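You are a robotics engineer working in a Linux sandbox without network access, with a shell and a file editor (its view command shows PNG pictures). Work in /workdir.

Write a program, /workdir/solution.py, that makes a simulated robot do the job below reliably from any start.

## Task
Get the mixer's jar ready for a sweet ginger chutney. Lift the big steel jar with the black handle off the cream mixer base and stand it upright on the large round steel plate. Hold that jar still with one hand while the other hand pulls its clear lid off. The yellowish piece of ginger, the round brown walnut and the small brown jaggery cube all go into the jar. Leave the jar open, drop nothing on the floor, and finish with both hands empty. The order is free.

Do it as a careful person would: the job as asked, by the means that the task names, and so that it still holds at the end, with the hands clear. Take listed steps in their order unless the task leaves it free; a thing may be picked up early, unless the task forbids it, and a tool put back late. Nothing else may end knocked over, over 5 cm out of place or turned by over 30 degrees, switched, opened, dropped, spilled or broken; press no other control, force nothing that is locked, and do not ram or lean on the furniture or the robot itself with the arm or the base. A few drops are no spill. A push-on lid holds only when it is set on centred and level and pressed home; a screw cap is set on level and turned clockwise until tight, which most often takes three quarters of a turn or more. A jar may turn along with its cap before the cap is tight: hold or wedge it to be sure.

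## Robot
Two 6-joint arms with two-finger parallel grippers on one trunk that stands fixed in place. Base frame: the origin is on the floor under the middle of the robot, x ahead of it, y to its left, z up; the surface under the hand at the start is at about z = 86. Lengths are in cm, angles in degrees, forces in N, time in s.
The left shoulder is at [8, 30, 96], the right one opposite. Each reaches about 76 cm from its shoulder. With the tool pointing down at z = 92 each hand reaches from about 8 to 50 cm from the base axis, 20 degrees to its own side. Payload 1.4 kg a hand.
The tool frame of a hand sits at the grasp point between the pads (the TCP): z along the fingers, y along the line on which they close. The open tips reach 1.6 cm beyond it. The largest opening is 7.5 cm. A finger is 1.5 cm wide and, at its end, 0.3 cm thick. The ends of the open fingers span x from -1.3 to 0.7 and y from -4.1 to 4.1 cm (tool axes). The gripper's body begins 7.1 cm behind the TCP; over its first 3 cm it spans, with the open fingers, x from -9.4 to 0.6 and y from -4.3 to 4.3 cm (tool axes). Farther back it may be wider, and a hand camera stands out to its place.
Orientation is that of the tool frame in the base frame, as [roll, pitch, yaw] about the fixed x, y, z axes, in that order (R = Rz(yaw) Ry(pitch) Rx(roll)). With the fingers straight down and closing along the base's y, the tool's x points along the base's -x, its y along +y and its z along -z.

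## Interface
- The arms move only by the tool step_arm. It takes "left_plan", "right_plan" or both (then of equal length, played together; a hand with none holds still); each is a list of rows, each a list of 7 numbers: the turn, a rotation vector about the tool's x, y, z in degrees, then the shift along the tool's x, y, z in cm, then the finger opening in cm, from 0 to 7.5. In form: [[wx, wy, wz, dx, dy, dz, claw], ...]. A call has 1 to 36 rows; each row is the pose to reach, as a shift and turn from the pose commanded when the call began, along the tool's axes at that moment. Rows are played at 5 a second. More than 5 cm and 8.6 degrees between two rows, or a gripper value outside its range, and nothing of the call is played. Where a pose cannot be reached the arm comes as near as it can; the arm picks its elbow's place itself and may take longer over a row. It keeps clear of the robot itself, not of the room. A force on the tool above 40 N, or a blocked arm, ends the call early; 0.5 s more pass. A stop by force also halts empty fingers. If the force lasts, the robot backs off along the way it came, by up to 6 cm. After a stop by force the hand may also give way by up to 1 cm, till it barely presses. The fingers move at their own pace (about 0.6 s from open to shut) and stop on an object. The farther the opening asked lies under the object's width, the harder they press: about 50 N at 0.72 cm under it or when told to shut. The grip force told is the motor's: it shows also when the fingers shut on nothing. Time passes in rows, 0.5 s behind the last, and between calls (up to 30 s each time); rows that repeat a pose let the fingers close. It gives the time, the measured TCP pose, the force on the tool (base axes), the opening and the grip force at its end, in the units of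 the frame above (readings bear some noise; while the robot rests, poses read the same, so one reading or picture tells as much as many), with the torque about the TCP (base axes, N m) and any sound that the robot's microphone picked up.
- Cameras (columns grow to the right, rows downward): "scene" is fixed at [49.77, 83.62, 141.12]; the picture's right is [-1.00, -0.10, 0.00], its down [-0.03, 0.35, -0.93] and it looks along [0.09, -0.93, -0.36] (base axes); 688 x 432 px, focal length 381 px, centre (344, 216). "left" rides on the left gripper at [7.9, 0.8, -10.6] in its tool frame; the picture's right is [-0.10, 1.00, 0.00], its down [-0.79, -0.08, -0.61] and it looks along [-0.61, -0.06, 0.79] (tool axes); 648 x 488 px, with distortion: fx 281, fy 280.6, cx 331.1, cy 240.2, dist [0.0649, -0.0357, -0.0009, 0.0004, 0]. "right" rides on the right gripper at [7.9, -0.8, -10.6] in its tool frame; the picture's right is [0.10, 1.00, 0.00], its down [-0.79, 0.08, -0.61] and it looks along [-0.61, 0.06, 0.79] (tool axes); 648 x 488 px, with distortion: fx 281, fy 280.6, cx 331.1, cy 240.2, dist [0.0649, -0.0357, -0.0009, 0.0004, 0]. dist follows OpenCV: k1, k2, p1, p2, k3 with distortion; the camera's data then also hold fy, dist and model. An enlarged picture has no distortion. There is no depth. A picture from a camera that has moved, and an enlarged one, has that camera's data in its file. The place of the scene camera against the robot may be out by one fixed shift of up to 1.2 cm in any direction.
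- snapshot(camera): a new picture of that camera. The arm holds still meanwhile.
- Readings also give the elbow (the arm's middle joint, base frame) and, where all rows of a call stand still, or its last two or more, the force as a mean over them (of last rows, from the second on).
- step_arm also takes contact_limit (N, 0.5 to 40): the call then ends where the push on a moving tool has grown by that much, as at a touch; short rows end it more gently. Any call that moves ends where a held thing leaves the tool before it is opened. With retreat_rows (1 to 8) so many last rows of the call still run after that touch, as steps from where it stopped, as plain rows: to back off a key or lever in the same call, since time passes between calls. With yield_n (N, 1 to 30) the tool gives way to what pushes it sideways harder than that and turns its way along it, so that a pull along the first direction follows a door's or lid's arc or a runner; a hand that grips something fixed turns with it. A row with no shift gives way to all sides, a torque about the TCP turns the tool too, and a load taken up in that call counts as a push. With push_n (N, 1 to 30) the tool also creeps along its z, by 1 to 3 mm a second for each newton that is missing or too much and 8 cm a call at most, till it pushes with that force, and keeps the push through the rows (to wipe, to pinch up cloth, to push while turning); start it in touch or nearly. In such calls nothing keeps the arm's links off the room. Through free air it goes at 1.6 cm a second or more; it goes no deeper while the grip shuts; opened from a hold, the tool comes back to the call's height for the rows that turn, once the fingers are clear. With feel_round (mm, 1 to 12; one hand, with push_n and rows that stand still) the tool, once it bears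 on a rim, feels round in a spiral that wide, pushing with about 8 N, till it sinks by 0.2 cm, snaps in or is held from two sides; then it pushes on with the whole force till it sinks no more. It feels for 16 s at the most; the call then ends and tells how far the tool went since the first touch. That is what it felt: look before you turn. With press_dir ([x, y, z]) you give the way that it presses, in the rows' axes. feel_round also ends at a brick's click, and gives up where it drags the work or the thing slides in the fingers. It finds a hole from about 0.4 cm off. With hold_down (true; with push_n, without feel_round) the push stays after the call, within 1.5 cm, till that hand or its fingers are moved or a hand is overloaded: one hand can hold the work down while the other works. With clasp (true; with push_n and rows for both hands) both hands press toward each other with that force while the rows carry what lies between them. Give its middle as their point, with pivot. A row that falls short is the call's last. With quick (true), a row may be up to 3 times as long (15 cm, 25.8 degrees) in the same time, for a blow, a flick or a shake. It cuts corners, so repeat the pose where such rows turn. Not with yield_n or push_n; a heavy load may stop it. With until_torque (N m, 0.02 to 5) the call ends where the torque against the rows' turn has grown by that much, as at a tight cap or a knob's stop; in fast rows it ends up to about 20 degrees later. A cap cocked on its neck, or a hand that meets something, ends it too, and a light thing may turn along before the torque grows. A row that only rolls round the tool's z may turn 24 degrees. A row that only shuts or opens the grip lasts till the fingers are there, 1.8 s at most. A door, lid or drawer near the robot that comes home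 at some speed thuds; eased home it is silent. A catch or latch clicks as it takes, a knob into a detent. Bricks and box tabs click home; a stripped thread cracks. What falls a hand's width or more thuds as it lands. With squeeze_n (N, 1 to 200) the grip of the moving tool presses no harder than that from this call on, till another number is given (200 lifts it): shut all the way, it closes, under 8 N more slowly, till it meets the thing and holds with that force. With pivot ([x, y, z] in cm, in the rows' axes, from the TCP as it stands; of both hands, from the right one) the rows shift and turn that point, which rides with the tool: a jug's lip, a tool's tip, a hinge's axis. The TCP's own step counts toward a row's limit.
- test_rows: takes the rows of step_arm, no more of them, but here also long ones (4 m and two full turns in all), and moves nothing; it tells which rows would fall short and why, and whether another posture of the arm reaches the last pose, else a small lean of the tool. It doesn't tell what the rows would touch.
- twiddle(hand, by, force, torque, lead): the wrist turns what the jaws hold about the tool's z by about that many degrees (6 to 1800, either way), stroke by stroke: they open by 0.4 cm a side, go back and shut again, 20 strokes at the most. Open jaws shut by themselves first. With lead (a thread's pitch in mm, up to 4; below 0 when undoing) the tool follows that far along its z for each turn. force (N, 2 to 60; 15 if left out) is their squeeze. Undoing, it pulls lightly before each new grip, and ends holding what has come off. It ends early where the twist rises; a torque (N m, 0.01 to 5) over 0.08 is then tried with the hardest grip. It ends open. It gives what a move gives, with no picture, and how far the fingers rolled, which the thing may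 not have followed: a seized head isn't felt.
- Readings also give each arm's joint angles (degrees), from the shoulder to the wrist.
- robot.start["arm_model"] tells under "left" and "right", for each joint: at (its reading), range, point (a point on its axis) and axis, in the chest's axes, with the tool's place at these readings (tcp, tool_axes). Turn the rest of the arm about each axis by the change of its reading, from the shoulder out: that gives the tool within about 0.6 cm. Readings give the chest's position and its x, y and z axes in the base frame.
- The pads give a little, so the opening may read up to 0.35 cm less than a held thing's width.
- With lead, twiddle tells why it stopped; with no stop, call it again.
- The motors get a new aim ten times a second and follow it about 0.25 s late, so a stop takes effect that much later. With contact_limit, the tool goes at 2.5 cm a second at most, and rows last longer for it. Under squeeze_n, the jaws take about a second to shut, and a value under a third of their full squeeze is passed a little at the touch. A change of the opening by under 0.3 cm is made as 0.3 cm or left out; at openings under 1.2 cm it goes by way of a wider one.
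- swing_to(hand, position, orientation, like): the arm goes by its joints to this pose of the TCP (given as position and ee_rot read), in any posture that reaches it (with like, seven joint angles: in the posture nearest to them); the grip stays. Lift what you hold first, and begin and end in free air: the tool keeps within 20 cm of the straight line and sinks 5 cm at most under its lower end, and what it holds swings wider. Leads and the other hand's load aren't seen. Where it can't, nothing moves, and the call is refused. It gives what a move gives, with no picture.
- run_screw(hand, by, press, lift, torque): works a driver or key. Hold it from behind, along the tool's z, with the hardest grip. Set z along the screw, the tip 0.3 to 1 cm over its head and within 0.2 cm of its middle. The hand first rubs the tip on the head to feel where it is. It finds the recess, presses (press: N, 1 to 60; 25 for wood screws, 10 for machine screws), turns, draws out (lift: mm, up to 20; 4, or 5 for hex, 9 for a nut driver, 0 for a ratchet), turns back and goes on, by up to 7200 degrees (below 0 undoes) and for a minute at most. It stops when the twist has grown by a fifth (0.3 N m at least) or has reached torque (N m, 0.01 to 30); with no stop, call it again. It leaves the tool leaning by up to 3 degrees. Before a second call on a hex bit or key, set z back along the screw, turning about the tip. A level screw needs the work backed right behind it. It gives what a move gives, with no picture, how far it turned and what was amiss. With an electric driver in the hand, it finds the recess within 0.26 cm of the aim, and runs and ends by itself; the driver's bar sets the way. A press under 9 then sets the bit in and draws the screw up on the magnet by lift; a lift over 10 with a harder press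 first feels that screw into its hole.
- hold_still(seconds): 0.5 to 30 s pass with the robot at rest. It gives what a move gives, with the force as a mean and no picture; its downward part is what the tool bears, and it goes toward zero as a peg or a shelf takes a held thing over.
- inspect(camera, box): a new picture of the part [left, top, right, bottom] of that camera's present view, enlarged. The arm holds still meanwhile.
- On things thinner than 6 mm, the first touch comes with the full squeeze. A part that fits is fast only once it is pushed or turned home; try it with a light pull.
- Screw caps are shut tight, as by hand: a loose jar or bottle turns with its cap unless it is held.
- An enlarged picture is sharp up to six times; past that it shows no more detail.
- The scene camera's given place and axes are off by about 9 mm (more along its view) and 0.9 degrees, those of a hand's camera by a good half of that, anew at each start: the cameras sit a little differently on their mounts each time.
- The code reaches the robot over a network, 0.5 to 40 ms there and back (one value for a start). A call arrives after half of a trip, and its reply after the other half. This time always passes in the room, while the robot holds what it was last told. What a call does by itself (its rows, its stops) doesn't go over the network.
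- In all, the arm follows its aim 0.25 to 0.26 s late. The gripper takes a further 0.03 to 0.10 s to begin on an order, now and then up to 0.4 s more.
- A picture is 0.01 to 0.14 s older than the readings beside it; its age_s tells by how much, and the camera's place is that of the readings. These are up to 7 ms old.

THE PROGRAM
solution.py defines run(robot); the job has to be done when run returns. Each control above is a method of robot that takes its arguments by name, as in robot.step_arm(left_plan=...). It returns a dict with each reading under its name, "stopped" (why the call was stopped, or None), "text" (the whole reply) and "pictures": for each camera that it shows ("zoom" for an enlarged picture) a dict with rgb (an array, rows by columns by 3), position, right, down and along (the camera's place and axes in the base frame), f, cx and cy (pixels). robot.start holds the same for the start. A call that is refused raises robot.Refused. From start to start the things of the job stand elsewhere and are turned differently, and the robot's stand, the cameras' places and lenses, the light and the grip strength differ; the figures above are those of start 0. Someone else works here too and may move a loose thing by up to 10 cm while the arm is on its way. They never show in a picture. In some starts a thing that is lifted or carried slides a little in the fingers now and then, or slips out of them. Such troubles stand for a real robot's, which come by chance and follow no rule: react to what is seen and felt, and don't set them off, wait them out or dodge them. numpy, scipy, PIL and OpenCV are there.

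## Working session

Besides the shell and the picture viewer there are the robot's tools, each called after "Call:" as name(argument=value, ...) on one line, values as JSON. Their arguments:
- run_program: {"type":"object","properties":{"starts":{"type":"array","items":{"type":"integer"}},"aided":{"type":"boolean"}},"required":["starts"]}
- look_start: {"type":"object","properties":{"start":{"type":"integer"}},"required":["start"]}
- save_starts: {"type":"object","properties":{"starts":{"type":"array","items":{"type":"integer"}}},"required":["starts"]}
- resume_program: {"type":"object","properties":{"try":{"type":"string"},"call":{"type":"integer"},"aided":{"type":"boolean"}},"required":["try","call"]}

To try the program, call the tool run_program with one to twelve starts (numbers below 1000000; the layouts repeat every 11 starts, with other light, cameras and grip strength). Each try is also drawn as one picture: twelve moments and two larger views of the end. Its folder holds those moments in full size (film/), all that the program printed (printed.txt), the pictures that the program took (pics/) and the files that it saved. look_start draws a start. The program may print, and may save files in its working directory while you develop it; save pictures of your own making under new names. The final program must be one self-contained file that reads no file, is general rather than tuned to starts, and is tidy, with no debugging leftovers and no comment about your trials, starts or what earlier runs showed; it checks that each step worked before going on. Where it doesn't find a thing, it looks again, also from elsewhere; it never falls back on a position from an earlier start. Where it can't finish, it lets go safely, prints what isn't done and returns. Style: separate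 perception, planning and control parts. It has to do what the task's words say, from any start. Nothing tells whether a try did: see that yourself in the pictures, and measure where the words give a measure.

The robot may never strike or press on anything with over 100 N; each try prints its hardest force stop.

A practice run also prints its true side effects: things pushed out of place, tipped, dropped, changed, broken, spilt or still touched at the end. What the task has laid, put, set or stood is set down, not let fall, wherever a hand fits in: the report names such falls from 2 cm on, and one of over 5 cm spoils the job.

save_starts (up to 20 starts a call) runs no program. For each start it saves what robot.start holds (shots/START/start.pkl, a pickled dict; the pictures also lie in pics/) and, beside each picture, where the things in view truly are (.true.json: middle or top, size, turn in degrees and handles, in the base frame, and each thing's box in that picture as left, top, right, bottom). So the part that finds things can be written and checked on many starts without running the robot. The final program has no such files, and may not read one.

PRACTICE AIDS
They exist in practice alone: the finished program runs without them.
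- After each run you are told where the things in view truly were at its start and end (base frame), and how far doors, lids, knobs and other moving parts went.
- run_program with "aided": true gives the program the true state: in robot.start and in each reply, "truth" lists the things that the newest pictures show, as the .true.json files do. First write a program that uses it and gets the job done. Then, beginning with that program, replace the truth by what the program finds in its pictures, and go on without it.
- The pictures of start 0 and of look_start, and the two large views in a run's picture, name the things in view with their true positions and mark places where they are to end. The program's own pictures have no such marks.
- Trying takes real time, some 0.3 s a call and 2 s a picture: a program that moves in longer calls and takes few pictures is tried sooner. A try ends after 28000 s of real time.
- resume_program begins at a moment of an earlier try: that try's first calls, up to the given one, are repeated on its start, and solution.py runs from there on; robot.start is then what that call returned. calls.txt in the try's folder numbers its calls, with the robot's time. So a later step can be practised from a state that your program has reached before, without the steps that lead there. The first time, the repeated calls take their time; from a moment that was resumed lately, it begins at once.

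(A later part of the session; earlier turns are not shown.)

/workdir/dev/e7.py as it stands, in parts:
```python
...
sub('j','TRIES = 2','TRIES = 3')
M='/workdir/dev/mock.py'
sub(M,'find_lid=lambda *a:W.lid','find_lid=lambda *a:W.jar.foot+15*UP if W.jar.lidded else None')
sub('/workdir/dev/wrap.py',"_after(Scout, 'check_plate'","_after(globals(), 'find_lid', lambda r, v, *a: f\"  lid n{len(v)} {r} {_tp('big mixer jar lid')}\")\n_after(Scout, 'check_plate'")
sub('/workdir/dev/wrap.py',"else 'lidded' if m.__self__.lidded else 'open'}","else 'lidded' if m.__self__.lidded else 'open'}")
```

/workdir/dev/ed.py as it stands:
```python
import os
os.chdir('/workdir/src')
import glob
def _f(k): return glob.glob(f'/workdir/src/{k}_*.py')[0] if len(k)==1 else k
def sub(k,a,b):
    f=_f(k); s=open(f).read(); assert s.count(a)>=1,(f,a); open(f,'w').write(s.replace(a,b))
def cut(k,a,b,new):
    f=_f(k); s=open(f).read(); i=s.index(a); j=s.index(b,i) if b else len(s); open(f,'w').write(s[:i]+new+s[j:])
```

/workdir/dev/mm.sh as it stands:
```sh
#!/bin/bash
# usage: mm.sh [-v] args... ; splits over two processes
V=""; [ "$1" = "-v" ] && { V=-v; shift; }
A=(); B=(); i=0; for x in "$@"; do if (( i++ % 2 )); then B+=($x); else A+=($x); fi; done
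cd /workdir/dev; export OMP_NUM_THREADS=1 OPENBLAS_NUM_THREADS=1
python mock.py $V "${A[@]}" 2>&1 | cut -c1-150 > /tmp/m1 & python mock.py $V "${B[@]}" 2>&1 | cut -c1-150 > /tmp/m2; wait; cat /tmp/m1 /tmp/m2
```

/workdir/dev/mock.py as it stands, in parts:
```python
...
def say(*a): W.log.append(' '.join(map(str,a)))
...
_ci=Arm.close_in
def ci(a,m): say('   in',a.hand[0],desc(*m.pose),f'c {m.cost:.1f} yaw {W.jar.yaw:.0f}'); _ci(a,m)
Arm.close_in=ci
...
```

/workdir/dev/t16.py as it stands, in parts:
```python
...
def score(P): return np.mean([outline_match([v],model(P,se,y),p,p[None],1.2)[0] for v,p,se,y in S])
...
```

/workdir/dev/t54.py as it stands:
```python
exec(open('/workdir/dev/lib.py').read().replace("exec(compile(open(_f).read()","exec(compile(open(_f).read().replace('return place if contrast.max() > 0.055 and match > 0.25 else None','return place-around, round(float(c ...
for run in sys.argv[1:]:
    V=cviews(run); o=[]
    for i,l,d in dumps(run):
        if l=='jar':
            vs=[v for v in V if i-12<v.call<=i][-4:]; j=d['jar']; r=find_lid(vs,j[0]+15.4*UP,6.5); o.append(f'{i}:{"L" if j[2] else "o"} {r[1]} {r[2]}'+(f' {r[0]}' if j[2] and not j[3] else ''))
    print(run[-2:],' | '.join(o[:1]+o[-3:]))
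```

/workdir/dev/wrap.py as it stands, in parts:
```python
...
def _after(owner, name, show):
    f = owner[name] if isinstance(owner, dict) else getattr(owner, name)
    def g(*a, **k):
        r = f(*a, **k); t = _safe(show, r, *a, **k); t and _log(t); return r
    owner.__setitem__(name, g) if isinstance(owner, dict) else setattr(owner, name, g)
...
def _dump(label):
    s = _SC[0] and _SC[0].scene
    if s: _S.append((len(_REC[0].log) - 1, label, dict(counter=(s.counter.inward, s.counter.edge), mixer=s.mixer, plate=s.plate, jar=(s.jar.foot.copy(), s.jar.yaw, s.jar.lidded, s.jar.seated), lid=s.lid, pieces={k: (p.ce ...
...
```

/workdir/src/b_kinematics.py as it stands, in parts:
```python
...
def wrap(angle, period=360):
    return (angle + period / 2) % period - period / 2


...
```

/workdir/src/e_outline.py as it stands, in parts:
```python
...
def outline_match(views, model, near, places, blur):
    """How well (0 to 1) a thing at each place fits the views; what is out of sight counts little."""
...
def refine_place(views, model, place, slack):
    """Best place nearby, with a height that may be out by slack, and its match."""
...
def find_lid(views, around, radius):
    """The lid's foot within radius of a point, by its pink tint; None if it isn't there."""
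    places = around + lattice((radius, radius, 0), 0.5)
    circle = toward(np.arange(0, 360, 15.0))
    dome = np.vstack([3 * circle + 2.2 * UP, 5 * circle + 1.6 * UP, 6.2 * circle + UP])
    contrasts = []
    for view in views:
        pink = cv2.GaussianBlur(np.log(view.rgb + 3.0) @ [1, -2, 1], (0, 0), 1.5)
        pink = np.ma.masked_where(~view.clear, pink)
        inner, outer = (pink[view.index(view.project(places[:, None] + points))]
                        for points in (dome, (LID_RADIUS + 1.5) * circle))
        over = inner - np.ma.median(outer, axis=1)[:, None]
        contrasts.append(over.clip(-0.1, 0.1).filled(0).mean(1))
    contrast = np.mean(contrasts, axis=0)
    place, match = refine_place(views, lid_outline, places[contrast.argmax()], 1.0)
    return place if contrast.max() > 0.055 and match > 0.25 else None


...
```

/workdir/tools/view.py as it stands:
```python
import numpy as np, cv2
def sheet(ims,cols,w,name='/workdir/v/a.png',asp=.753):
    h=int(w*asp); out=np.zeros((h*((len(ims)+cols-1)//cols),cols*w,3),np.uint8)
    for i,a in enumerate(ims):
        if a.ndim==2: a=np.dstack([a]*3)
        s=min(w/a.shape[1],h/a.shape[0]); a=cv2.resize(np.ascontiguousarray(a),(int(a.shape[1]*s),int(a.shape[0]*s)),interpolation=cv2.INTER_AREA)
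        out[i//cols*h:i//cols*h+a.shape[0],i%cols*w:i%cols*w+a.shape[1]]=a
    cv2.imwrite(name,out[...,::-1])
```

```bash
cd /workdir && cat src/g_space.py src/h_plan.py
```

```text
# ======================================================================================
# Planning: free space
#
# Every obstacle is an upright ring: x, y, inner radius, outer radius, bottom, top.
# ======================================================================================

CAMERA_SEAT = np.array([7.9, 0.0, -10.6])
CAMERA_TILT = 37.6  # the camera looks this much above the fingers' direction
CAMERA_HALF_ANGLE = 38
ARM_RADII = np.repeat([4.5, 3.8, 4.2], [10, 5, 1])
ARMS_APART = 2.5  # the robot lets its arms come no nearer to each other


class Setback(Exception):
    """A step can't be planned or didn't work out."""


def ring(foot, inner, outer, low, high):
    return [foot[0], foot[1], inner, outer, foot[2] + low, foot[2] + high]


def lid_rings(foot, knob=True):
    rings = [ring(foot, 0, LID_RADIUS, 0, 1.2)]
    return rings + [ring(foot, 0, 4, 0, 2.1), ring(foot, 0, KNOB_RADIUS, 0, LID_HEIGHT)] * knob


def handle_rings(jar):
    out = toward(jar.yaw)
    rings = [ring(jar.foot + HANDLE_REACH * out, 0, HANDLE_RADIUS, HANDLE_LOW, HANDLE_HIGH + 0.5)]
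    return rings + [ring(jar.foot + reach * out, 0, HANDLE_RADIUS, height - 0.8, height + 0.8)
                    for reach in (7.4, 8.6, 9.8) for height in (HANDLE_LOW, HANDLE_HIGH)]


def piece_balls(name, piece):
    """Balls (x, y, z, radius) that enclose an ingredient."""
    spread, radius = ((-1.9, 0, 1.9), 1.5) if name == "ginger" else ((0,), 1.8)
    return np.array([[*(piece.centre + shift * toward(piece.yaw)), radius] for shift in spread])


def disc_balls(foot, radius, height):
    """Small balls around the rim of a level disc."""
    rim = foot + (radius - 0.5) * toward(np.arange(0, 360, 20.0)) + (height + 0.5) * UP
    return np.column_stack([rim, np.full(len(rim), 0.5)])


@dataclass
class Load:
    """A thing in a hand, in the frame of the tool."""
    name: str
    foot: np.ndarray
    balls: np.ndarray
    radius: float
    pitch: float  # the tool's pitch at which the thing is level
    origin: np.ndarray  # where its foot was taken up

    def pivoted(self, pitch):
        change = tool_axes(0, self.pitch).T @ tool_axes(0, pitch)
        balls = np.column_stack([self.balls[:, :3] @ change, self.balls[:, 3]])
        return replace(self, foot=self.foot @ change, balls=balls, pitch=pitch)


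def taken_up(name, foot, balls, pose):
    tcp, tool = pose
    radius = (level_length(balls[:, :3] - foot) + balls[:, 3]).max()
    balls = np.column_stack([(balls[:, :3] - tcp) @ tool, balls[:, 3]])
    return Load(name, (foot - tcp) @ tool, balls, radius, pitch_of(tool), foot)


def lid_load(foot, pose):
    return taken_up("lid", foot, disc_balls(foot, LID_RADIUS, 0), pose)


def jar_load(jar, pose):
    circles = (JAR_FOOT_RADIUS, 0), (6.1, 4), (6.4, 9), (LID_RADIUS, JAR_HEIGHT)
    return taken_up("jar", jar.foot, np.vstack([disc_balls(jar.foot, *circle) for circle in circles]), pose)


def gripper_balls(gap):
    """Balls that stand for the fingers, the gripper's body, its camera and the wrist."""
    balls = []
    for z in np.arange(1.6, -7.5, -1):
        back = np.interp(z, [-5, -3.7, -2.1, -0.2, 1.6], [-9.4, -6, -3.4, -1.5, -0.5])
        thickness = np.interp(z, [-5, -0.5, 1.6], [2.8, 0.7, 0.3])
        balls += [(x, side * (gap / 2 + y), z, 0) for x in (0.6, (0.6 + back) / 2, back)
                  for y in (0, thickness) for side in (1, -1)]
    balls += [(x, y, z, 2.4) for x in (-1.6, -4.4, -7.2) for y in (-2.1, 2.1) for z in (-9.4, -12)]
    balls += [(*CAMERA_SEAT + [0.6, 0, -0.8], 2.2), (5.5, 0, -11.5, 1.2), (2.5, 0, -11.5, 1.2)]
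    return np.array(balls + [(*-WRIST_TO_TCP, 4.0)])


def arm_balls(hand, q, on_tool):
    """Centres (..., n, 3) and radii of the balls on the tool and of those along the arm."""
    origins, axes, tcp, tool = chain(hand, q)
    wrist_motor = origins[..., 4:5, :] + 6 * axes[..., 4:5, :]
    shares = np.linspace(0, 1, 5)[:, None]
    links = [origins[..., j, None, :] * (1 - shares) + origins[..., j + 1, None, :] * shares
             for j in (1, 2, 3)]
    centres = tcp[..., None, :] + on_tool[:, :3] @ np.swapaxes(tool, -1, -2)
    return np.concatenate([centres, *links, wrist_motor], -2), np.r_[on_tool[:, 3], ARM_RADII]


def posed_arm(hand, q, gap):
    return arm_balls(hand, q, gripper_balls(gap))


def between_arms(one, other):
    return (np.linalg.norm(one[0][:, None] - other[0], axis=-1) - one[1][:, None] - other[1]).min()


@dataclass
class Scene:
    """What is known about the counter and the things on it."""
    counter: Counter
    mixer: np.ndarray
    plate: np.ndarray
    jar: Jar
    lid: np.ndarray = None  # its foot, when it lies loose
    pieces: dict = field(default_factory=dict)
    clutter: np.ndarray = field(default_factory=lambda: np.zeros((0, 3)))
    doubtful: np.ndarray = field(default_factory=lambda: np.zeros((0, 3)))

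    @property
    def lid_foot(self):
        return self.jar.foot + JAR_HEIGHT * UP if self.jar.lidded else self.lid

    def jar_on_plate(self):
        return not self.jar.seated and level_length(self.jar.foot - self.plate) < 6

    def unexplained(self, points):
        """Those of the points that belong to none of the known things."""
        known = [(self.mixer, 17), (self.plate, 15)] + [(piece.centre, 6) for piece in self.pieces.values()]
        known += [(self.lid, 10)] * (self.lid is not None)
        return points[np.all([level_length(points - place) > radius for place, radius in known], axis=0)]

    def rings(self, skip):
        """Obstacles for the known things, without the parts named in skip."""
        foot = self.jar.foot
        parts = {
            "mixer": [ring(self.mixer, 0, 12.3, 0, 9), ring(self.mixer, 0, 10.5, 0, 12),
                      ring(self.mixer, 0, 8.5, 0, 15), ring(self.mixer, 0, 5.8, 0, 16.4)],
            "plate": [ring(self.plate, 11.4, 12.5, 0, PLATE_HEIGHT)],
            "jar": [ring(foot, 0, 5.5, 0, 4), ring(foot, 5.9, 6.3, 4, 10),
                    ring(foot, 6.2, JAR_RADIUS, 10, JAR_HEIGHT)],
            "handle": handle_rings(self.jar) if self.jar.yaw is not None else [ring(foot, 0, 12, 4, 15)]}
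        if self.lid_foot is not None:
            parts["lid"] = lid_rings(self.lid_foot, "knob" not in skip)
        for name, piece in self.pieces.items():
            parts[name] = [ring(ball, 0, ball[3], -1.3, 1.3) for ball in piece_balls(name, piece)]
        return np.array([row for name, rows in parts.items() if name not in skip for row in rows])


class Space:
    """The room that one arm has, with what it carries, while the other arm stands still."""

    def __init__(self, scene, hand, gap, other=None, skip=(), load=None):
        self.hand, self.counter, self.load = hand, scene.counter, load
        carried = load.balls if load else np.zeros((0, 4))
        if load:
            skip = [*skip, load.name] + ["handle", "lid"] * (load.name == "jar")
        self.on_tool = np.vstack([carried, gripper_balls(gap)])
        self.rings = scene.rings(skip)
        self.clutter = cKDTree(scene.clutter) if len(scene.clutter) and "clutter" not in skip else None
        self.other = other
        # Fingers and what they carry may come down to the counter; the rest has to stay off it.
        self.may_touch = np.r_[np.ones(len(carried)), gripper_balls(gap)[:, 3] == 0, np.zeros(len(ARM_RADII))]

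    def clearance(self, q):
        """Distance to the nearest obstacle for each row of joint angles; far below 0 for NaN."""
        q = np.asarray(q)
        result = np.full(q.shape[:-1], -99.0)
        valid = np.isfinite(q).all(-1)
        if valid.any():
            batches = np.array_split(q[valid], valid.sum() // 300 + 1)
            result[valid] = np.concatenate([self._clearance(batch) for batch in batches])
        return result

    def _clearance(self, q):
        centres, radii = arm_balls(self.hand, q, self.on_tool)
        z = centres[..., 2]
        room = z - COUNTER_Z + 2.5 * self.may_touch
        for x, y, inner, outer, low, high in self.rings:
            radius = level_length(centres - [x, y, 0])
            across, along = np.maximum(inner - radius, radius - outer), np.maximum(low - z, z - high)
            room = np.minimum(room, np.hypot(across.clip(0), along.clip(0)) + np.maximum(across, along).clip(None, 0))
        if self.clutter:
            room = np.minimum(room, self.clutter.query(centres, distance_upper_bound=9)[0])
        if self.other:
            for radius in np.unique(self.other[1]):
                balls = cKDTree(self.other[0][self.other[1] == radius])
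                room = np.minimum(room, balls.query(centres, distance_upper_bound=18)[0] - radius - ARMS_APART)
        return (room - radii).min(-1)

    def passable(self, path, margins, least_depth=0.0):
        """Whether a path keeps its margins and, with a load, stays over the counter."""
        if (self.clearance(path) < margins).any():
            return False
        return not self.load or self.counter.depth(forward(self.hand, path)[0]).min() > least_depth

    def route(self, start, goal, margin=2.5):
        """A short path in joint space that keeps off the obstacles as far as its ends allow."""
        ends = np.array([start, goal])
        end_room = self.clearance(ends) - 0.3
        tcp, tool = forward(self.hand, ends)
        least_depth = min(2, self.counter.depth(tcp).min() - 1)
        shifts = [rise * UP - back * unit(at_height(tcp - ARM_BASE[self.hand], 0))
                  for rise, back in ((4, 0), (10, 2), (18, 6), (2, 8), (8, 16))]
        chance = np.random.default_rng(0)
        scatter = chance.uniform(0, 1, (120, 1)) * (goal - start) + start
        scatter += chance.normal([0, -15, 5, 0, 0, 0], [12, 15, 18, 18, 15, 8], (120, 6))
        nodes = np.vstack([ends] + [inverse(self.hand, tcp + shift, tool, 2) for shift in shifts]
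                          + [np.clip(scatter, JOINT_LOW + 6, JOINT_HIGH - 6)])
        nodes = nodes[np.r_[True, True, self.clearance(nodes[2:]) > margin]]
        weights = np.array([1, 1, 0.8, 0.45, 0.3, 0.2])  # cm of travel per degree, roughly
        lengths = np.linalg.norm((nodes[:, None] - nodes) * weights, axis=-1) + 3
        checked = {}
        while len(checked) < 400:
            _, previous = dijkstra(lengths, indices=0, return_predecessors=True)
            order = [1]
            while order[0] > 0:
                order.insert(0, previous[order[0]])
            if order[0] < 0:
                break
            legs = list(zip(order, order[1:]))
            for a, b in legs:
                if (a, b) not in checked:
                    leg = checked[a, b] = np.linspace(nodes[a], nodes[b], int(lengths[a, b] / 1.2))
                    away = np.linalg.norm((leg[:, None] - ends) * weights, axis=-1)
                    if not self.passable(leg, np.minimum(margin, (end_room + 0.06 * away).min(1)), least_depth):
                        lengths[a, b] = lengths[b, a] = np.inf
                        break
            else:
                return np.vstack([checked[leg] for leg in legs])
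        raise Setback(f"the {self.hand} arm has no free way")


def straight(hand, start, end, count=12):
    """Joint path (NaN where out of reach) on which the tool goes straight between two poses."""
    shares = np.linspace(0, 1, count)[:, None]
    twist = Rotation.from_matrix(end[1] @ start[1].T).as_rotvec()
    return inverse(hand, start[0] + shares * (end[0] - start[0]),
                   Rotation.from_rotvec(shares * twist).as_matrix() @ start[1])


# ======================================================================================
# Planning: where to look, grip and let go
# ======================================================================================

HANDLE_OPENING, KNOB_OPENING = 4.1, 7.0
HANDLE_GRIP_HEIGHT = 7.9
# Angles between the fingers and the handle's plane. Held square, the jar's weight can't turn it.
CARRYING_ANGLES, HOLDING_ANGLES = (90,), (50, 60, 70, 80, 90)
KNOB_ROOT = 2.3  # height on the lid at which the fingertips meet its dome
FINGER_CORNER = np.array([0.6, 0.0, 1.6])  # the lowest point of a pitched finger
HOVER = 4.5  # how far over its seat or the plate the jar is carried
MOST_OFF_CENTRE = 3.4  # how far from the plate's middle the jar may be stood, for reach


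@dataclass
class Move:
    """A working pose of one hand, with the joint path on which it is approached."""
    hand: str
    approach: np.ndarray
    cost: float

    @property
    def joints(self):
        return self.approach[-1]

    @property
    def pose(self):
        return forward(self.hand, self.joints)


def cheapest(options):
    return min(filter(None, options), key=lambda option: option.cost, default=None)


def required(plan, purpose):
    if plan is None:
        raise Setback(f"found no way to {purpose}")
    return plan


def strain(q):
    """Cost of postures near the joints' ends; infinite where out of reach."""
    slack = np.minimum(q - JOINT_LOW, JOINT_HIGH - q)
    return np.nan_to_num((((16 - slack).clip(0) / 8) ** 2).sum(-1), nan=np.inf)


def best_move(space, tcp, tool, cost, standoffs, least_room, good_room=2.0):
    """The cheapest of the poses that can be approached in a straight line from a standoff."""
    q = inverse(space.hand, tcp, tool, 5)
    cost = cost + strain(q)
    tcp, best = np.broadcast_to(tcp, q.shape[:-1] + (3,)), None
    order = np.argsort(cost)[:np.isfinite(cost).sum()]
    for batch in np.array_split(order, len(order) // 25 + 1):
        if best and cost[batch[0]] >= best.cost:
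            break
        batch = batch[space.clearance(q[batch]) >= least_room]
        for rank, standoff in enumerate(standoffs if len(batch) else ()):
            line = np.linspace(1, 0, 9)[:, None] * np.broadcast_to(standoff, tcp.shape)[batch, None]
            paths = inverse(space.hand, tcp[batch, None] + line, tool[batch, None], 3)
            room = space.clearance(paths).min(1)
            total = np.where(room < least_room, np.inf, cost[batch] + 0.3 * rank + 2 * (good_room - room).clip(0) ** 2)
            if total.min() < (best.cost if best else np.inf):
                best = Move(space.hand, paths[total.argmin()], total.min())
    return best


def plan_look(space, target, framing, aside):
    """A pose from which the camera sees the target past the fingers and past the other things."""
    distance, elevation, size = framing
    radial = bearing(target - ARM_BASE[space.hand])
    swing, rise, reach = combinations(np.arange(-45, 46, 15), elevation + np.array([-24, -16, -8, 0, 10, 20]),
                                      distance * np.array([0.8, 1, 1.25, 1.55, 1.9]))
    eyes = target - reach[:, None] * tool_axes(radial + swing, rise)[..., 2]
    off_axis = CAMERA_HALF_ANGLE - np.degrees(size / reach)
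    tool = tool_axes(radial + swing, rise - off_axis + CAMERA_TILT)
    sight = eyes[:, None] + np.linspace(0, 1, 20)[:, None] * (target - eyes)[:, None]
    blocked = np.zeros(len(eyes), bool)
    for x, y, _, outer, _, high in space.rings:
        if high > COUNTER_Z + 3.5 and level_length(target - [x, y, 0]) > outer + 0.5 and outer > 2:
            blocked |= ((level_length(sight - [x, y, 0]) < outer + 1) & (sight[..., 2] < high + 1)).any(1)
    cost = (((swing - aside) / 20) ** 2 + ((rise - elevation) / 12) ** 2 + (np.log(reach / distance) / 0.2) ** 2
            + 30 * blocked)
    return best_move(space, eyes - tool @ CAMERA_SEAT, tool, cost, [np.zeros(3)], 3.0)


def plan_handle_grip(scene, hand, carrying, other=None):
    """A grip on the handle's bar, with one finger through the loop, to carry or to hold the jar."""
    jar = scene.jar
    side, angle, pitch = combinations((1, -1), CARRYING_ANGLES if carrying else HOLDING_ANGLES, (14, 18, 24))
    tool = tool_axes(jar.yaw + 180 + side * angle, pitch)
    tcp = jar.foot + (HANDLE_REACH + 0.2) * toward(jar.yaw) + HANDLE_GRIP_HEIGHT * UP + 0.6 * tool[..., 2]
    cost = ((angle - 88) / 18) ** 2 + ((pitch - 19) / 5) ** 2
    if carrying:
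        cost += strain(inverse(hand, tcp + HOVER * UP, tool, 5))
    return best_move(Space(scene, hand, HANDLE_OPENING, other), tcp, tool, cost, [-8 * tool[..., 2]], 0.1, 1.0)


def plan_carrying_grips(scene):
    return list(filter(None, (plan_handle_grip(scene, hand, carrying=True) for hand in HANDS)))


def knob_poses(scene, heading, pitch):
    """Poses with the fingers' lowest corners on the lid's dome, a little past the knob's middle."""
    tool = tool_axes(heading, pitch)
    return scene.lid_foot + KNOB_ROOT * UP + 0.4 * toward(heading) - tool @ FINGER_CORNER, tool


def knob_standoffs(heading):
    return [3 * UP - 6 * toward(heading), 1.5 * UP - 7 * toward(heading)]


def plan_knob_grip(scene, hand, other=None):
    swing, pitch = combinations(np.arange(-60, 61, 15), np.arange(0, 61, 5))
    heading = bearing(scene.jar.foot - ARM_BASE[hand]) + swing
    return best_move(Space(scene, hand, KNOB_OPENING, other, ["knob"]), *knob_poses(scene, heading, pitch),
                     (swing / 50) ** 2 + ((pitch - 30) / 15) ** 2, knob_standoffs(heading), 0.6, 1.0)


@dataclass
class Opening:
    holder: str
    cost: float


def plan_opening(scene):
    """One hand on the handle and the other on the knob, for the jar as it stands."""
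    options = []
    for holder in HANDS:
        hold = plan_handle_grip(scene, holder, carrying=False)
        holding = hold and posed_arm(holder, hold.joints, 2 * HANDLE_RADIUS)
        pull = hold and plan_knob_grip(scene, OTHER[holder], holding)
        if pull:
            room = between_arms(holding, posed_arm(pull.hand, pull.approach[0], KNOB_OPENING))
            options.append(Opening(holder, hold.cost + pull.cost + (max(0, 7 - room) / 1.5) ** 2))
    return cheapest(options)


def with_jar(scene, **changes):
    return replace(scene, jar=replace(scene.jar, **changes))


def carry_path(scene, grip, foot, swing):
    """Joint path that lifts the jar, turns it by swing and stands it on foot; None if blocked."""
    start, (tcp, tool) = scene.jar.foot, grip.pose
    high = (start[2] if scene.jar.seated else foot[2]) + HOVER
    turns = turn(2, np.r_[np.zeros(5), np.linspace(0, swing, 25), np.full(13, swing)])
    space = Space(scene, grip.hand, 2, load=jar_load(scene.jar, grip.pose))
    for nearer in (3, 7, 0):
        corner = at_height(foot, high) + nearer * toward(bearing(ARM_BASE[grip.hand] - foot))
        feet = np.vstack([np.linspace(start, at_height(start, high), 5), np.linspace(at_height(start, high), corner, 25),
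                          np.linspace(corner, foot + HOVER * UP, 12), foot])
        path = inverse(grip.hand, feet + turns @ (tcp - start), turns @ tool, 2)
        if np.isfinite(path).all() and space.passable(path[4:], np.r_[np.full(38, 0.6), 0], -10):
            return path
    return None


@dataclass
class Transfer:
    hand: str
    rise: np.ndarray  # joint path straight up
    carry: np.ndarray  # joint path on to HOVER above the goal
    goal: Jar


def plan_transfer(scene, grips):
    """Which of the grips takes the jar to where on the plate, so that it can be opened there."""
    inward = bearing(sum(ARM_BASE.values()) / 2 - scene.plate)
    swings, best, least_cost = np.arange(-165, 181, 15.0), None, np.inf
    for share, angle in ((0, 0), (0.5, -22), (0.5, 22), (1, -22), (1, 22), (1, 100), (1, -100),
                         (1.3, -12), (1.3, 12)):
        if least_cost < 4 + 2.4 * share ** 2:
            break
        foot = at_height(scene.plate, PLATE_FLOOR_Z) + share * MOST_OFF_CENTRE * toward(inward + angle)
        goals = [replace(scene.jar, foot=foot, yaw=scene.jar.yaw + swing, seated=False) for swing in swings]
        openings = [plan_opening(replace(scene, jar=goal)) for goal in goals]
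        direct = np.array([opening.cost if opening else 60 for opening in openings])
        after_turning = (direct + 12 + abs(wrap(swings - swings[:, None])) / 45).min(1)
        cost = np.minimum(direct, after_turning) + 2.4 * share ** 2 + (swings / 90) ** 2
        for grip in grips:
            tcp, tool = grip.pose
            ends = inverse(grip.hand, foot + turn(2, swings) @ (tcp - scene.jar.foot), turn(2, swings) @ tool, 5)
            total = cost + grip.cost + strain(ends)
            for i in np.argsort(total):
                path = carry_path(scene, grip, foot, swings[i]) if total[i] < least_cost else None
                if path is not None:
                    best, least_cost = Transfer(grip.hand, path[:5], path[5:-1], goals[i]), total[i]
    return best


def wanted_swing(scene, planner):
    """The turn of the jar about its axis after which the planner does best; None if none helps."""
    swings = np.arange(-180, 180, 15.0)
    plans = [planner(with_jar(scene, yaw=scene.jar.yaw + swing)) for swing in swings]
    cost = np.array([plan.cost if plan else 30 for plan in plans])
    cost = cost + 0.15 * (np.roll(cost, 1) + np.roll(cost, -1)) + abs(swings) / 60
    return swings[cost.argmin()] if any(plans) else None


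@dataclass
class Stroke:
    """A pose at which the hand takes hold, and the joint path along which it then works."""
    grip: Move
    path: np.ndarray
    amount: float
    cost: float


def plan_twist(scene, hand, swing, other):
    """A stroke that turns the standing jar by its knob, by as much of swing as the wrist allows."""
    gripping = Space(scene, hand, KNOB_OPENING, other, ["knob"])
    turning = Space(scene, hand, KNOB_OPENING, other, ["knob", "handle"])
    middle, pitch = combinations(np.arange(-60, 61, 10), np.arange(-5, 76, 10))
    for amount in swing / np.array([1, 2, 3, 4, 6]):
        heading = bearing(scene.jar.foot - ARM_BASE[hand]) + middle[:, None] + amount * np.linspace(-0.5, 0.5, 9)
        tcp, tool = knob_poses(scene, heading, pitch[:, None])
        paths = inverse(hand, tcp, tool, 5)
        cost = np.where(turning.clearance(paths[:, ::4]).min(1) > 0.5, strain(paths).max(1), np.inf)
        grip = best_move(gripping, tcp[:, 0], tool[:, 0], cost + (middle / 60) ** 2 + ((pitch - 30) / 50) ** 2,
                         knob_standoffs(heading[:, 0]), 0.5, 1.0)
        if grip:
            (start, axes), turns = grip.pose, turn(2, np.linspace(0, amount, 40))
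            path = inverse(hand, scene.lid_foot + turns @ (start - scene.lid_foot), turns @ axes)
            return Stroke(grip, path, amount, grip.cost + 3 * swing / amount)
    return None


def plan_rest(scene, hand, load, other):
    """Where to put a held thing down: on bare counter, clear of the ways to the ingredients."""
    spots = scene.counter.strip(load.radius + 2, 26, 2)
    in_the_way = np.vstack([scene.clutter, scene.plate, scene.mixer,
                            *(disc_balls(place, 13, 0)[:, :3] for place in (scene.plate, scene.mixer))])
    room = cKDTree(in_the_way[:, :2]).query(spots[:, :2])[0] - max(load.radius, 6)
    for piece in scene.pieces.values():
        base = min(ARM_BASE.values(), key=lambda base: level_length(piece.centre - base))
        length = max(8, level_length(piece.centre - base) - 45)
        lane = piece.centre + np.linspace(0, length, 12)[:, None] * toward(bearing(base - piece.centre))
        room = np.minimum(room, level_length(spots[:, None] - lane).min(1) - load.radius - 5)
    unseen = (level_length(spots[:, None] - scene.doubtful) < load.radius + 2).sum(1)
    cost = (((5 - room).clip(0) / 2) ** 2 + 3 * np.sqrt(unseen) + level_length(spots - load.origin) / 25
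            + ((12 - scene.counter.depth(spots)).clip(0) / 3) ** 2)
    heading = bearing(spots - ARM_BASE[hand])
    tool = tool_axes(heading, load.pitch)
    return best_move(Space(scene, hand, KNOB_OPENING, other, load=load), spots - tool @ load.foot, tool, cost,
                     [7 * UP, 7 * UP - 3 * toward(heading)], 0.2, 1.2)


def plan_pick(scene, hand, name, other):
    """A grip across an ingredient, with the fingertips just over what it lies on."""
    piece = scene.pieces[name]
    swing, pitch, short = combinations(np.arange(-110, 111, 10), (38, 42, 46, 52, 60, 70, 80), (0, 0.5))
    heading = bearing(piece.centre - ARM_BASE[hand]) + swing
    cost = (swing / 70) ** 2 + ((pitch - 56) / 20) ** 2 + 5 * short
    if name == "ginger":
        askew = abs(wrap(heading - piece.yaw, 180))
        cost += np.where(askew > 32, np.inf, (askew / 14) ** 2)
    floor = PLATE_FLOOR_Z if level_length(piece.centre - scene.plate) < PLATE_RADIUS else COUNTER_Z
    tool = tool_axes(heading, pitch)
    # The middle line of the pads runs through the piece's centre.
    past = (piece.centre[2] - floor - 0.2) / np.tan(np.radians(pitch)) - 0.75 / np.sin(np.radians(pitch))
    tcp = at_height(piece.centre, floor + 0.1) + (past - short)[:, None] * toward(heading) - tool @ FINGER_CORNER
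    return best_move(Space(scene, hand, WIDE_OPEN, other, [name]), tcp, tool, cost,
                     [8 * UP - 2 * toward(heading), 7 * UP - 4 * toward(heading), 6 * UP - 6 * toward(heading)], 0.1, 1.5)


def plan_rake(scene, hand, name, other):
    """A stroke of the shut fingers, laid flat on an ingredient, that draws it nearer."""
    piece = scene.pieces[name]
    space = Space(scene, hand, 0, other, [name])
    radial = bearing(piece.centre - ARM_BASE[hand])
    options = []
    for angle, length in itertools.product((0, 25, -25, 50, -50), (10, 6)):
        shift = -length * toward(radial + angle)
        track = piece.centre + np.linspace(0.3, 1, 6)[:, None] * shift
        room = (level_length(track[:, None, :2] - space.rings[:, :2]) - space.rings[:, 3]).min()
        if room < 2.5 or scene.counter.depth(track[-1]) < 6:
            continue
        swing, pitch, roll = combinations((-15, -4, 4, 15), (24, 28, 34), (90, -90))
        grip = best_move(space, at_height(piece.centre, COUNTER_Z + 2.2) + 1.2 * toward(radial + swing),
                         tool_axes(radial + swing, pitch, roll), (swing / 15) ** 2 + ((pitch - 32) / 8) ** 2,
                         [5 * UP - back * toward(radial) for back in (1, 2.5)], 0.5)
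        if grip:
            tcp, tool = grip.pose
            path = straight(hand, (tcp, tool), (tcp + shift, tool))
            if space.passable(path, 0.5):
                options.append(Stroke(grip, path, length, grip.cost + (angle / 30) ** 2 - length / 3 + max(0, 6 - room)))
    return cheapest(options)


def plan_release(scene, hand, load, opening, other):
    """The deepest pose in the open jar's mouth at which the fingers can let a thing go."""
    foot, carried = scene.jar.foot, load.balls
    swing, pitch, ahead, height = combinations((-30, 0, 30), np.arange(5, 71, 5), np.arange(-3, 3.1), np.arange(9, 18.1))
    heading = bearing(foot - ARM_BASE[hand]) + swing
    tcp, tool = foot + ahead[:, None] * toward(heading) + height[:, None] * UP, tool_axes(heading, pitch)
    thing = tcp[:, None] + carried[:, :3] @ np.swapaxes(tool, 1, 2)
    outmost = (level_length(thing - foot) + carried[:, 3]).max(1)
    lift = (foot[2] + JAR_HEIGHT + 2 - (thing[..., 2] - carried[:, 3]).min(1)).clip(0.5)[:, None]
    cost = np.where(outmost > 5.5, np.inf, height + (swing / 40) ** 2 + (outmost - 4).clip(0) ** 2)
    return best_move(Space(scene, hand, opening, other, load=load), tcp, tool, cost,
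                     [lift * UP, lift * (UP - 0.5 * toward(heading))], 0.8, 1.6)
```

```bash
cd /workdir && cat dev/lib.py dev/wrap.py dev/tr.sh dev/show.py dev/rd.py; ls runs | tail -20; df -h /workdir | tail -1
```

```text
import sys,glob,pickle,time,os
sys.path.append('/workdir/tools'); os.path.exists('/workdir/v/a.png') and os.remove('/workdir/v/a.png')
from view import sheet
for _f in sorted(glob.glob('/workdir/src/*.py')): exec(compile(open(_f).read(),_f,'exec'))
np.set_printoptions(precision=1,suppress=True,linewidth=200)
STARTS=[11,12,13,15,16,17,18,19,20,21]
def rec(s):
    if isinstance(s,int):
        L=pickle.load(open(f'/workdir/data/r{s}.pkl','rb'))
        for n,kw,r in L:
            for p in r['pictures'].values(): p['rgb']=cv2.imdecode(p['rgb'],1)
        return L
    L=pickle.load(open(f'/workdir/runs/{s}/rec.pkl','rb')); F=sorted((f for f in glob.glob(f'/workdir/runs/{s}/pics/*.png') if '/000_' not in f),key=lambda f:int(f.split('/')[-1].split('_')[0]))
    for f,p in zip(F,[p for n,kw,r in L[1:] for p in r['pictures'].values()]): p['rgb']=cv2.imread(f)[...,::-1].copy()
    return L
def rpose(r,h): return np.array(r[h+'_position'])+READING_OFFSET,Rotation.from_euler('xyz',r[h+'_ee_rot'],degrees=True).as_matrix()
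def truths(L):
    T={}
    for n,kw,r in L:
        for t in r.get('truth') or []: T.setdefault(t['name']+(str(t['size'][0]) if t['name']=='lime' else ''),t)
    return T
def jar_truth(T):
    j=T['big mixer jar']; return np.array(j['centre'])-2.55*toward(j['yaw'])-7.5*UP,j['yaw']
def views(L):
    out=[]; last=L[0][2]
    for i,(n,kw,r) in enumerate(L):
        if 'left_position' in r: last=r
        if n in('snapshot','inspect') and kw['camera'] in HANDS:
            h=kw['camera']; v=View(list(r['pictures'].values())[0],h,inverse(h,*rpose(last,h),None),last[h+'_finger_gap']); v.truth=r.get('truth'); v.call=i; out.append(v)
    return out
def anchors(v,T):
    out=[]; im=cv2.GaussianBlur(v.rgb.astype(np.float32),(0,0),.7); R,G,B=im[...,0],im[...,1],im[...,2]
    for names,w in ((['walnut','jaggery cube'],np.minimum(R-1.3*B,4*(R-G))),([n for n in T if n in('lime3.5','lime4.0')],np.minimum(G-1.3*B,4*(G-.85*R)))):
        n,lab,st,ce=cv2.connectedComponentsWithStats((w>18).astype(np.uint8))
        for nm in names:
            X=np.array(T[nm]['centre']); p=v.project(X); d=np.linalg.norm(X-v.position); a=(281*T[nm]['size'][0]/d)**2*.85/max(.01,(X-v.position)@v.axes[:,2]/d)**3
            ok=[i for i in range(1,n) if .6*a<st[i,4]<1.7*a and np.linalg.norm(ce[i]-p)<281*2.5/d and v.clear[lab==i].all() and .7<st[i,2]/st[i,3]<1.45]
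            if len(ok)==1: out.append((nm,X,v.local_rays(ce[ok[0]])))
    return out
def calibrated(s,n=16,L=None):
    import t3
    L=L or rec(s); T=truths(L); V=views(L); C=Calibration(); C.views=V[:n]; C.play=np.zeros((len(C.views),6)); C.matches=[m for m in t3.D[s][1] if m[1][0]<n]
    for h in HANDS:
        W=[v for v in V if v.hand==h][:8]; r=fingertip_rays(W)
        if r is not None: C.fingertips[h]=(W[0].mount,r)
    C.solve()
    for v,p in zip(V,C.play): v.mask_gripper(*C.place(v,p))
    W=V[:16]; c,yaw=jar_truth(T)
    p,m=locate(W,Jar(None).outline,c,5); p2,m2=locate(W,plate_outline,at_height(T['steel plate']['centre'],86),5)
    for _ in range(2):
        C.landmarks=[(MIXER_SEAT_Z+9,sightings(W,Jar(None).outline,p,9)),(87.6,sightings(W,plate_outline,p2,1.6))]; C.solve((8,4,2,1,1))
        p,m=locate(W,Jar(None).outline,at_height(p,101),3); p2,m2=locate(W,plate_outline,at_height(p2,86),3)
    for v in V[n:]: v.mask_gripper(*C.place(v))
    return T,V,C,(p,m),(p2,m2)

def cached(s):
    f=f'/workdir/data/c{s}.pkl'
    if not os.path.exists(f):
        T,V,C,(p,m),(p2,m2)=calibrated(s,22); c,yaw=jar_truth(T); pl=at_height(T['steel plate']['centre'],86)
        a=bearing((p+p2)/2-[6,0,0])-bearing((c+pl)/2-[6,0,0]); g=lambda X:at_height((p+p2)/2+turn(2,a)@(X-(c+pl)/2),X[2])
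        T={k:{**t,'centre':g(np.array(t['centre'])),'yaw':t.get('yaw',0)+a} for k,t in T.items()}
        for v in V: v._edges={}
        pickle.dump((T,V,p,p2),open(f,'wb'))
    return pickle.load(open(f,'rb'))

def scouted(run):
    """All views of a recorded run, calibrated as the program would."""
    f=f'/workdir/data/v_{run}.pkl'
    if not os.path.exists(f):
        L=rec(run); V=views(L); C=Calibration(); T={}; W=V[:16]
        for i,(n,kw,r) in enumerate(L):
            for t in r.get('truth') or []: T[t['name']]=t
            for v in V:
                if v.call==i: v.truth=dict(T)
        for v in W: C.add(v)
        for h in HANDS:
            X=[v for v in W if v.hand==h]; r=fingertip_rays(X)
            if r is not None: C.fingertips[h]=(X[0].mount,r)
        C.solve(); j=find_jar(W,[Jar(WORKSPACE_MIDDLE)],80,0); p=find_plate(W,WORKSPACE_MIDDLE,80,0)
        for _ in range(2):
            C.landmarks=[landmark(W,j.outline,j.foot,101,9),landmark(W,plate_outline,p,86,1.6)]; C.solve((8,4,2,1,1)); j,p=find_jar(W,[j],3,0),find_plate(W,p,3,0)
        for v in V[16:70]: C.add(v)
        C.solve((6,3,2,1,1)); pickle.dump(V[:70],open(f,'wb'))
    return pickle.load(open(f,'rb'))
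def overlay(v,foot,models,rad=16,size=420):
    im=v.rgb; c=v.project(foot+9*UP); k=v.focal[0]*rad/((foot+9*UP-v.position)@v.axes[:,2]); s=size/2/k
    M=np.array([[-s,0,size/2+s*c[0]],[0,-s,size/2+s*c[1]]]); out=cv2.warpAffine(im,M,(size,size),flags=cv2.INTER_CUBIC)
    out=(255*(out/255.)**.7).astype(np.uint8)
    for m in models:
        P,Tn=m(v.position-foot)
        for p,t in zip(P,Tn):
            st,n=edge_support(v,(p[None],t[None]),foot,foot[None],1.2); u=M@np.r_[v.project(foot+p),1]
            cv2.circle(out,(int(u[0]),int(u[1])),1,(0,0,255) if not n[0] else (0,255,0) if st[0]>.35 else (255,0,0),-1)
    return out
def vload(run): return {v.call:v for v in pickle.load(open(f'/workdir/data/v_{run}.pkl','rb'))}
def dumps(run): return pickle.load(open(f'/workdir/runs/{run}/scenes.pkl','rb'))
def mkscene(d):
    def FP(c,y): p=Piece.__new__(Piece); p.centre=np.array(c,float); p.yaw=y; p.blobs=[]; return p
    return Scene(Counter(*d['counter']),d['mixer'],d['plate'],Jar(*d['jar']),d['lid'],{k:FP(*v) for k,v in d['pieces'].items()},d['clutter'].astype(float),d['doubtful'].astype(float))
def cviews(run,calls=None):
    """Views with the poses and scene of the first dump after them."""
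    D=dumps(run); out=[]
    for v in views(rec(run)):
        d=next((d for i,l,d in D if i>=v.call),None)
        if d is None or (calls and v.call not in calls): continue
        v.position,v.axes=d['poses'][v.call]; tool=v.axes@v.mount[1].T; v.mask_gripper(v.position-tool@v.mount[0],tool); v.scene=mkscene(d); out.append(v)
    return out


# ---- development recorder (not part of the final program)
import pickle as _pickle, time as _time
np.set_printoptions(precision=1, suppress=True, linewidth=200)
_T = {}; _lines = []; _REC = [None]
def _log(*a): _lines.append(f'{len(_REC[0].log)-1:3d} ' + ' '.join(map(str, a)))
class _Rec:
    def __init__(s, robot):
        s._r = robot; s.Refused = robot.Refused; s.start = robot.start; s.log = [('start', {}, s._pack(robot.start))]
    def _pack(s, r):
        for t in r.get('truth') or []: _T[t['name']] = t
        r = dict(r); r['pictures'] = {k: {**p, 'rgb': None} for k, p in (r.get('pictures') or {}).items()}; return r
    def __getattr__(s, name):
        def call(**kw):
            r = getattr(s._r, name)(**kw); s.log.append((name, kw, s._pack(r)))
            extra = [l for l in r['text'].split('\n') if name == 'step_arm' and not l.startswith(('left_', 'right_', 'chest', 'time_s', 'left joints', 'right joints'))]
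            if extra: _log('  !!', extra)
            return r
        return call
def _safe(show, *a, **k):
    try: return show(*a, **k)
    except Exception as e: return f'LOGERR {e!r}'
def _desc(p, R): return f'{p} hd {bearing(R[:, 2]):.0f} p {pitch_of(R):.0f}'
def _after(owner, name, show):
    f = owner[name] if isinstance(owner, dict) else getattr(owner, name)
    def g(*a, **k):
        r = f(*a, **k); t = _safe(show, r, *a, **k); t and _log(t); return r
    owner.__setitem__(name, g) if isinstance(owner, dict) else setattr(owner, name, g)
def _before(owner, name, show):
    f = getattr(owner, name)
    def g(*a, **k):
        _log(_safe(show, *a, **k)); return f(*a, **k)
    setattr(owner, name, g)
def _tj():
    t = _T.get('big mixer jar')
    return t and f"true {np.array(t['centre']) - 2.55 * toward(t['yaw']) - 7.5 * UP} {t['yaw']} tilt {t['tilt']}"
def _tp(n): t = _T.get(n); return t and f"true {t['centre']} {t['yaw']}"
def _jar(r, s, *a, **k): j = s.scene.jar; return f'  jar {j.foot} {j.yaw:.0f} lid {int(j.lidded)} {_tj()}'
_after(globals(), 'locate', lambda r, v, m, *a, **k: f"    loc {'plate' if m is plate_outline else 'lidded' if m.__self__.lidded else 'open'} n{len(v)} {r[0]} m {r[1]:.2f}")
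_after(Scout, 'find_jar', _jar); _after(Scout, 'sight_jar', _jar)
_after(globals(), 'find_lid', lambda r, v, *a: f"  lid n{len(v)} {r} {_tp('big mixer jar lid')}")
_after(Scout, 'check_plate', lambda r, s, *a: f"  plate {s.scene.plate} {r} {_tp('steel plate')}")
_after(Scout, 'map_counter', lambda r, s, v, *n: f"  map n{len(v)} " + ' '.join(f'{k[0]}{p.centre[:2]} f{misfit(k, p.blobs):.0f} t{p.blobs[0].trust:.1f}' for k, p in s.scene.pieces.items()) + f' clutter {len(s.scene.clutter)} {len(s.scene.doubtful)}')
_after(Scout, 'sight_piece', lambda r, s, n, v: f"  piece {r} {(p := s.scene.pieces[n]).centre} {p.yaw:.0f} f{misfit(n, p.blobs[:1]):.0f} {_tp(n)}")
_after(Arm, 'close_in', lambda r, a, m: f'  in {a.hand[0]} {_desc(*m.pose)} err {a.pose[0] - m.pose[0]} trim {abs(a._trim).max():.1f} c {m.cost:.1f}')
_before(Arm, 'check_grip', lambda a, w, *_: f'    gap {w} {a.gap} z {a.pose[0][2]:.1f} lift {a.lift}')
_before(Arm, 'let_go', lambda a: f'  let_go {a.hand[0]} {a.pose[0]} err {a.pose[0] - forward(a.hand, a.aim)[0]}')
for _n in ('move_jar', 'twist_jar', 'open_jar', 'put_down', 'rake', 'add', 'check', 'clear_hands'):
    _before(Job, _n, lambda j, *a, _n=_n: f'{_n.upper()} {[x for x in a if isinstance(x, (str, float))]} cpu {_time.process_time():.0f}')
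_V = []; _S = []; _SC = [None]
def _keep(r, a): _V.append((len(_REC[0].log) - 1, r))
_after(Arm, 'snapshot', _keep)
def _dump(label):
    s = _SC[0] and _SC[0].scene
    if s: _S.append((len(_REC[0].log) - 1, label, dict(counter=(s.counter.inward, s.counter.edge), mixer=s.mixer, plate=s.plate, jar=(s.jar.foot.copy(), s.jar.yaw, s.jar.lidded, s.jar.seated), lid=s.lid, pieces={k: (p.centre.copy(), p.yaw) for k, p in s.pieces.items()}, clutter=s.clutter.astype('f2'), doubtful=s.doubtful.astype('f2'), joints={h: a.aim for h, a in _SC[0].arms.items()}, poses={i: (v.position, v.axes) for i, v in _V})))
_after(Scout, '__init__', lambda r, s, *a: _SC.__setitem__(0, s))
_after(Scout, 'find_jar', lambda *a: _dump('jar')); _after(Arm, 'close_in', lambda *a: _dump('in')); _after(Scout, 'map_counter', lambda *a: _dump('map'))
_print = print
def print(*a): _log('>>', *a); _safe(_dump, a[0]); _print(*a)
_run = run
def run(robot):
    rec = _REC[0] = _Rec(robot)
    try: _run(rec)
    finally:
        open('trace.txt', 'w').write('\n'.join(_lines) + '\n')
        _pickle.dump(_S, open('scenes.pkl', 'wb'))
        _pickle.dump(rec.log, open('rec.pkl', 'wb'))
#!/bin/bash
# tr.sh RUN START [from to] : short trace
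awk -v a=${3:-0} -v b=${4:-9999} '$1>=a && $1<=b' /workdir/runs/$1_start$2/trace.txt | grep -v "${X:- loc \| gap }" | cut -c1-${C:-170}
import sys,glob,cv2,numpy as np
sys.path.append('/workdir/tools'); from view import sheet
# usage: show.py cols w run:pattern ...
ims=[]
for a in sys.argv[3:]:
    run,pats=a.split(':')
    for p in pats.split(','):
        for f in sorted(glob.glob(f'/workdir/runs/{run}/'+(f'film/{p[1:]}*.png' if p[0]=='f' else f'pics/{p}*.png'))):
            im=cv2.imread(f)[...,::-1]; im=np.ascontiguousarray(im if p[0]=='f' or 'scene' in f else im[::-1,::-1]); cv2.putText(im,run[4:]+' '+f.split('/')[-1],(5,20),0,.7,(255,255,0),2); ims.append(im)
sheet(ims,int(sys.argv[1]),int(sys.argv[2]))
import pickle,sys
L=pickle.load(open(f'/workdir/runs/{sys.argv[1]}_start{sys.argv[2]}/rec.pkl','rb'))
for i in range(int(sys.argv[4]),int(sys.argv[5])+1):
    n,k,r=L[i]
    for h in {'l':['left'],'r':['right'],'b':['left','right']}[sys.argv[3]]:
        if 'time_s' in r: print(i,r['time_s'],[x[0] for x in k],h[0],r[h+'_position'],r[h+'_ee_rot'],r[h+'_ft_force'],r[h+'_finger_gap'],r[h+'_grasp_force'],[l for l in r['text'].split('\n') if 'heard' in l])
018_start32
018_start33
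019_start34
019_start35
019_start37
019_start38
019_start41
019_start44
020_start38
021_start38
022_start38
023_start34
023_start35
023_start37
023_start39
023_start40
023_start42
023_start43
023_start44
024_start43
/dev/vda        252G  4.1G   78G   6% /
```

```bash
cd /workdir/dev && python - <<'E'
from ed import *
sub('e',"""    place, match = refine_place(views, lid_outline, places[contrast.argmax()], 1.0)
    return place if contrast.max() > 0.055 and match > 0.25 else None
""","""    score = outline_match(views, lid_outline, around, places, COARSE) + 5 * contrast
    place, match = max((refine_place(views, lid_outline, start, 1.0)
                        for start in (around, places[contrast.argmax()], places[score.argmax()])),
                       key=lambda found: found[1])
    return place if contrast.max() > 0.02 and match > 0.25 else None
""")
sub('/workdir/dev/t54.py','0.055','0.02')
sub('/workdir/dev/mock.py',"def ci(a,m): say(","def ci(a,m,**k): say(")
sub('/workdir/dev/mock.py',"_ci(a,m)","_ci(a,m,**k)")
sub('/workdir/dev/wrap.py',"_after(Arm, 'close_in', lambda r, a, m:","_after(Arm, 'close_in', lambda r, a, m, **k:")
sub('/workdir/dev/wrap.py',"_after(Arm, 'close_in', lambda *a: _dump('in'))","_after(Arm, 'close_in', lambda *a, **k: _dump('in'))")
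E
python t54.py 023_start34 023_start35 023_start37 023_start39 023_start40 023_start42 023_start43 023_start44 2>&1 | cut -c1-220
```

```text
34 44:L 0.024 0.35 | 101:L 0.045 0.52 [ 0.1  0.  -0.4] | 151:o 0.004 0.31 | 238:o 0.004 0.31
35 40:L 0.017 0.35 | 40:L 0.017 0.35 | 97:L 0.05 0.53 [ 0.1  0.  -0.3]
37 44:L 0.034 0.37 | 44:L 0.034 0.37 | 99:L 0.03 0.47 [ 0.   0.1 -0.4]
39 44:L 0.034 0.37 | 68:L 0.032 0.37 | 117:L 0.038 0.43 [ 0.1 -0.1 -0.1] | 141:L 0.031 0.47 [ 0.2  0.  -0.3]
40 40:L 0.017 0.32 | 97:L 0.045 0.45 [ 0.  -0.  -0.3] | 146:o 0.009 0.32 | 248:o 0.009 0.32
42 44:L 0.024 0.39 | 102:L 0.04 0.51 [ 0.1  0.  -0.3] | 154:o 0.006 0.34 | 243:o 0.01 0.34
43 42:L 0.023 0.38 | 110:L 0.029 0.37 | 165:L 0.045 0.52 [ 0.1  0.  -0.4] | 241:L 0.038 0.45 [ 5.2 -1.5 -0.5]
44 42:L 0.03 0.39 | 99:L 0.05 0.48 [ 0.1 -0.  -0.4] | 149:o 0.01 0.31 | 272:o 0.008 0.32
```

```bash
cd /workdir/dev && time ./mm.sh 11 12 13 15 16 17 18 19 20 21
```

```text
== 11 sim 984 cpu 17 left [] off 0.0
== 13 sim 877 cpu 14 left [] off 0.0
== 16 sim 949 cpu 12 left [] off 0.0
== 18 sim 858 cpu 10 left [] off 0.0
== 20 sim 849 cpu 11 left [] off 0.0
== 12 sim 846 cpu 15 left [] off 0.0
== 15 sim 1087 cpu 15 left [] off 1.7
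== 17 sim 1361 cpu 20 left [] off 3.4
== 19 sim 861 cpu 10 left [] off 0.0
== 21 sim 1080 cpu 11 left [] off 0.0
real	1m11.691s
user	2m12.891s
sys	0m1.914s
```

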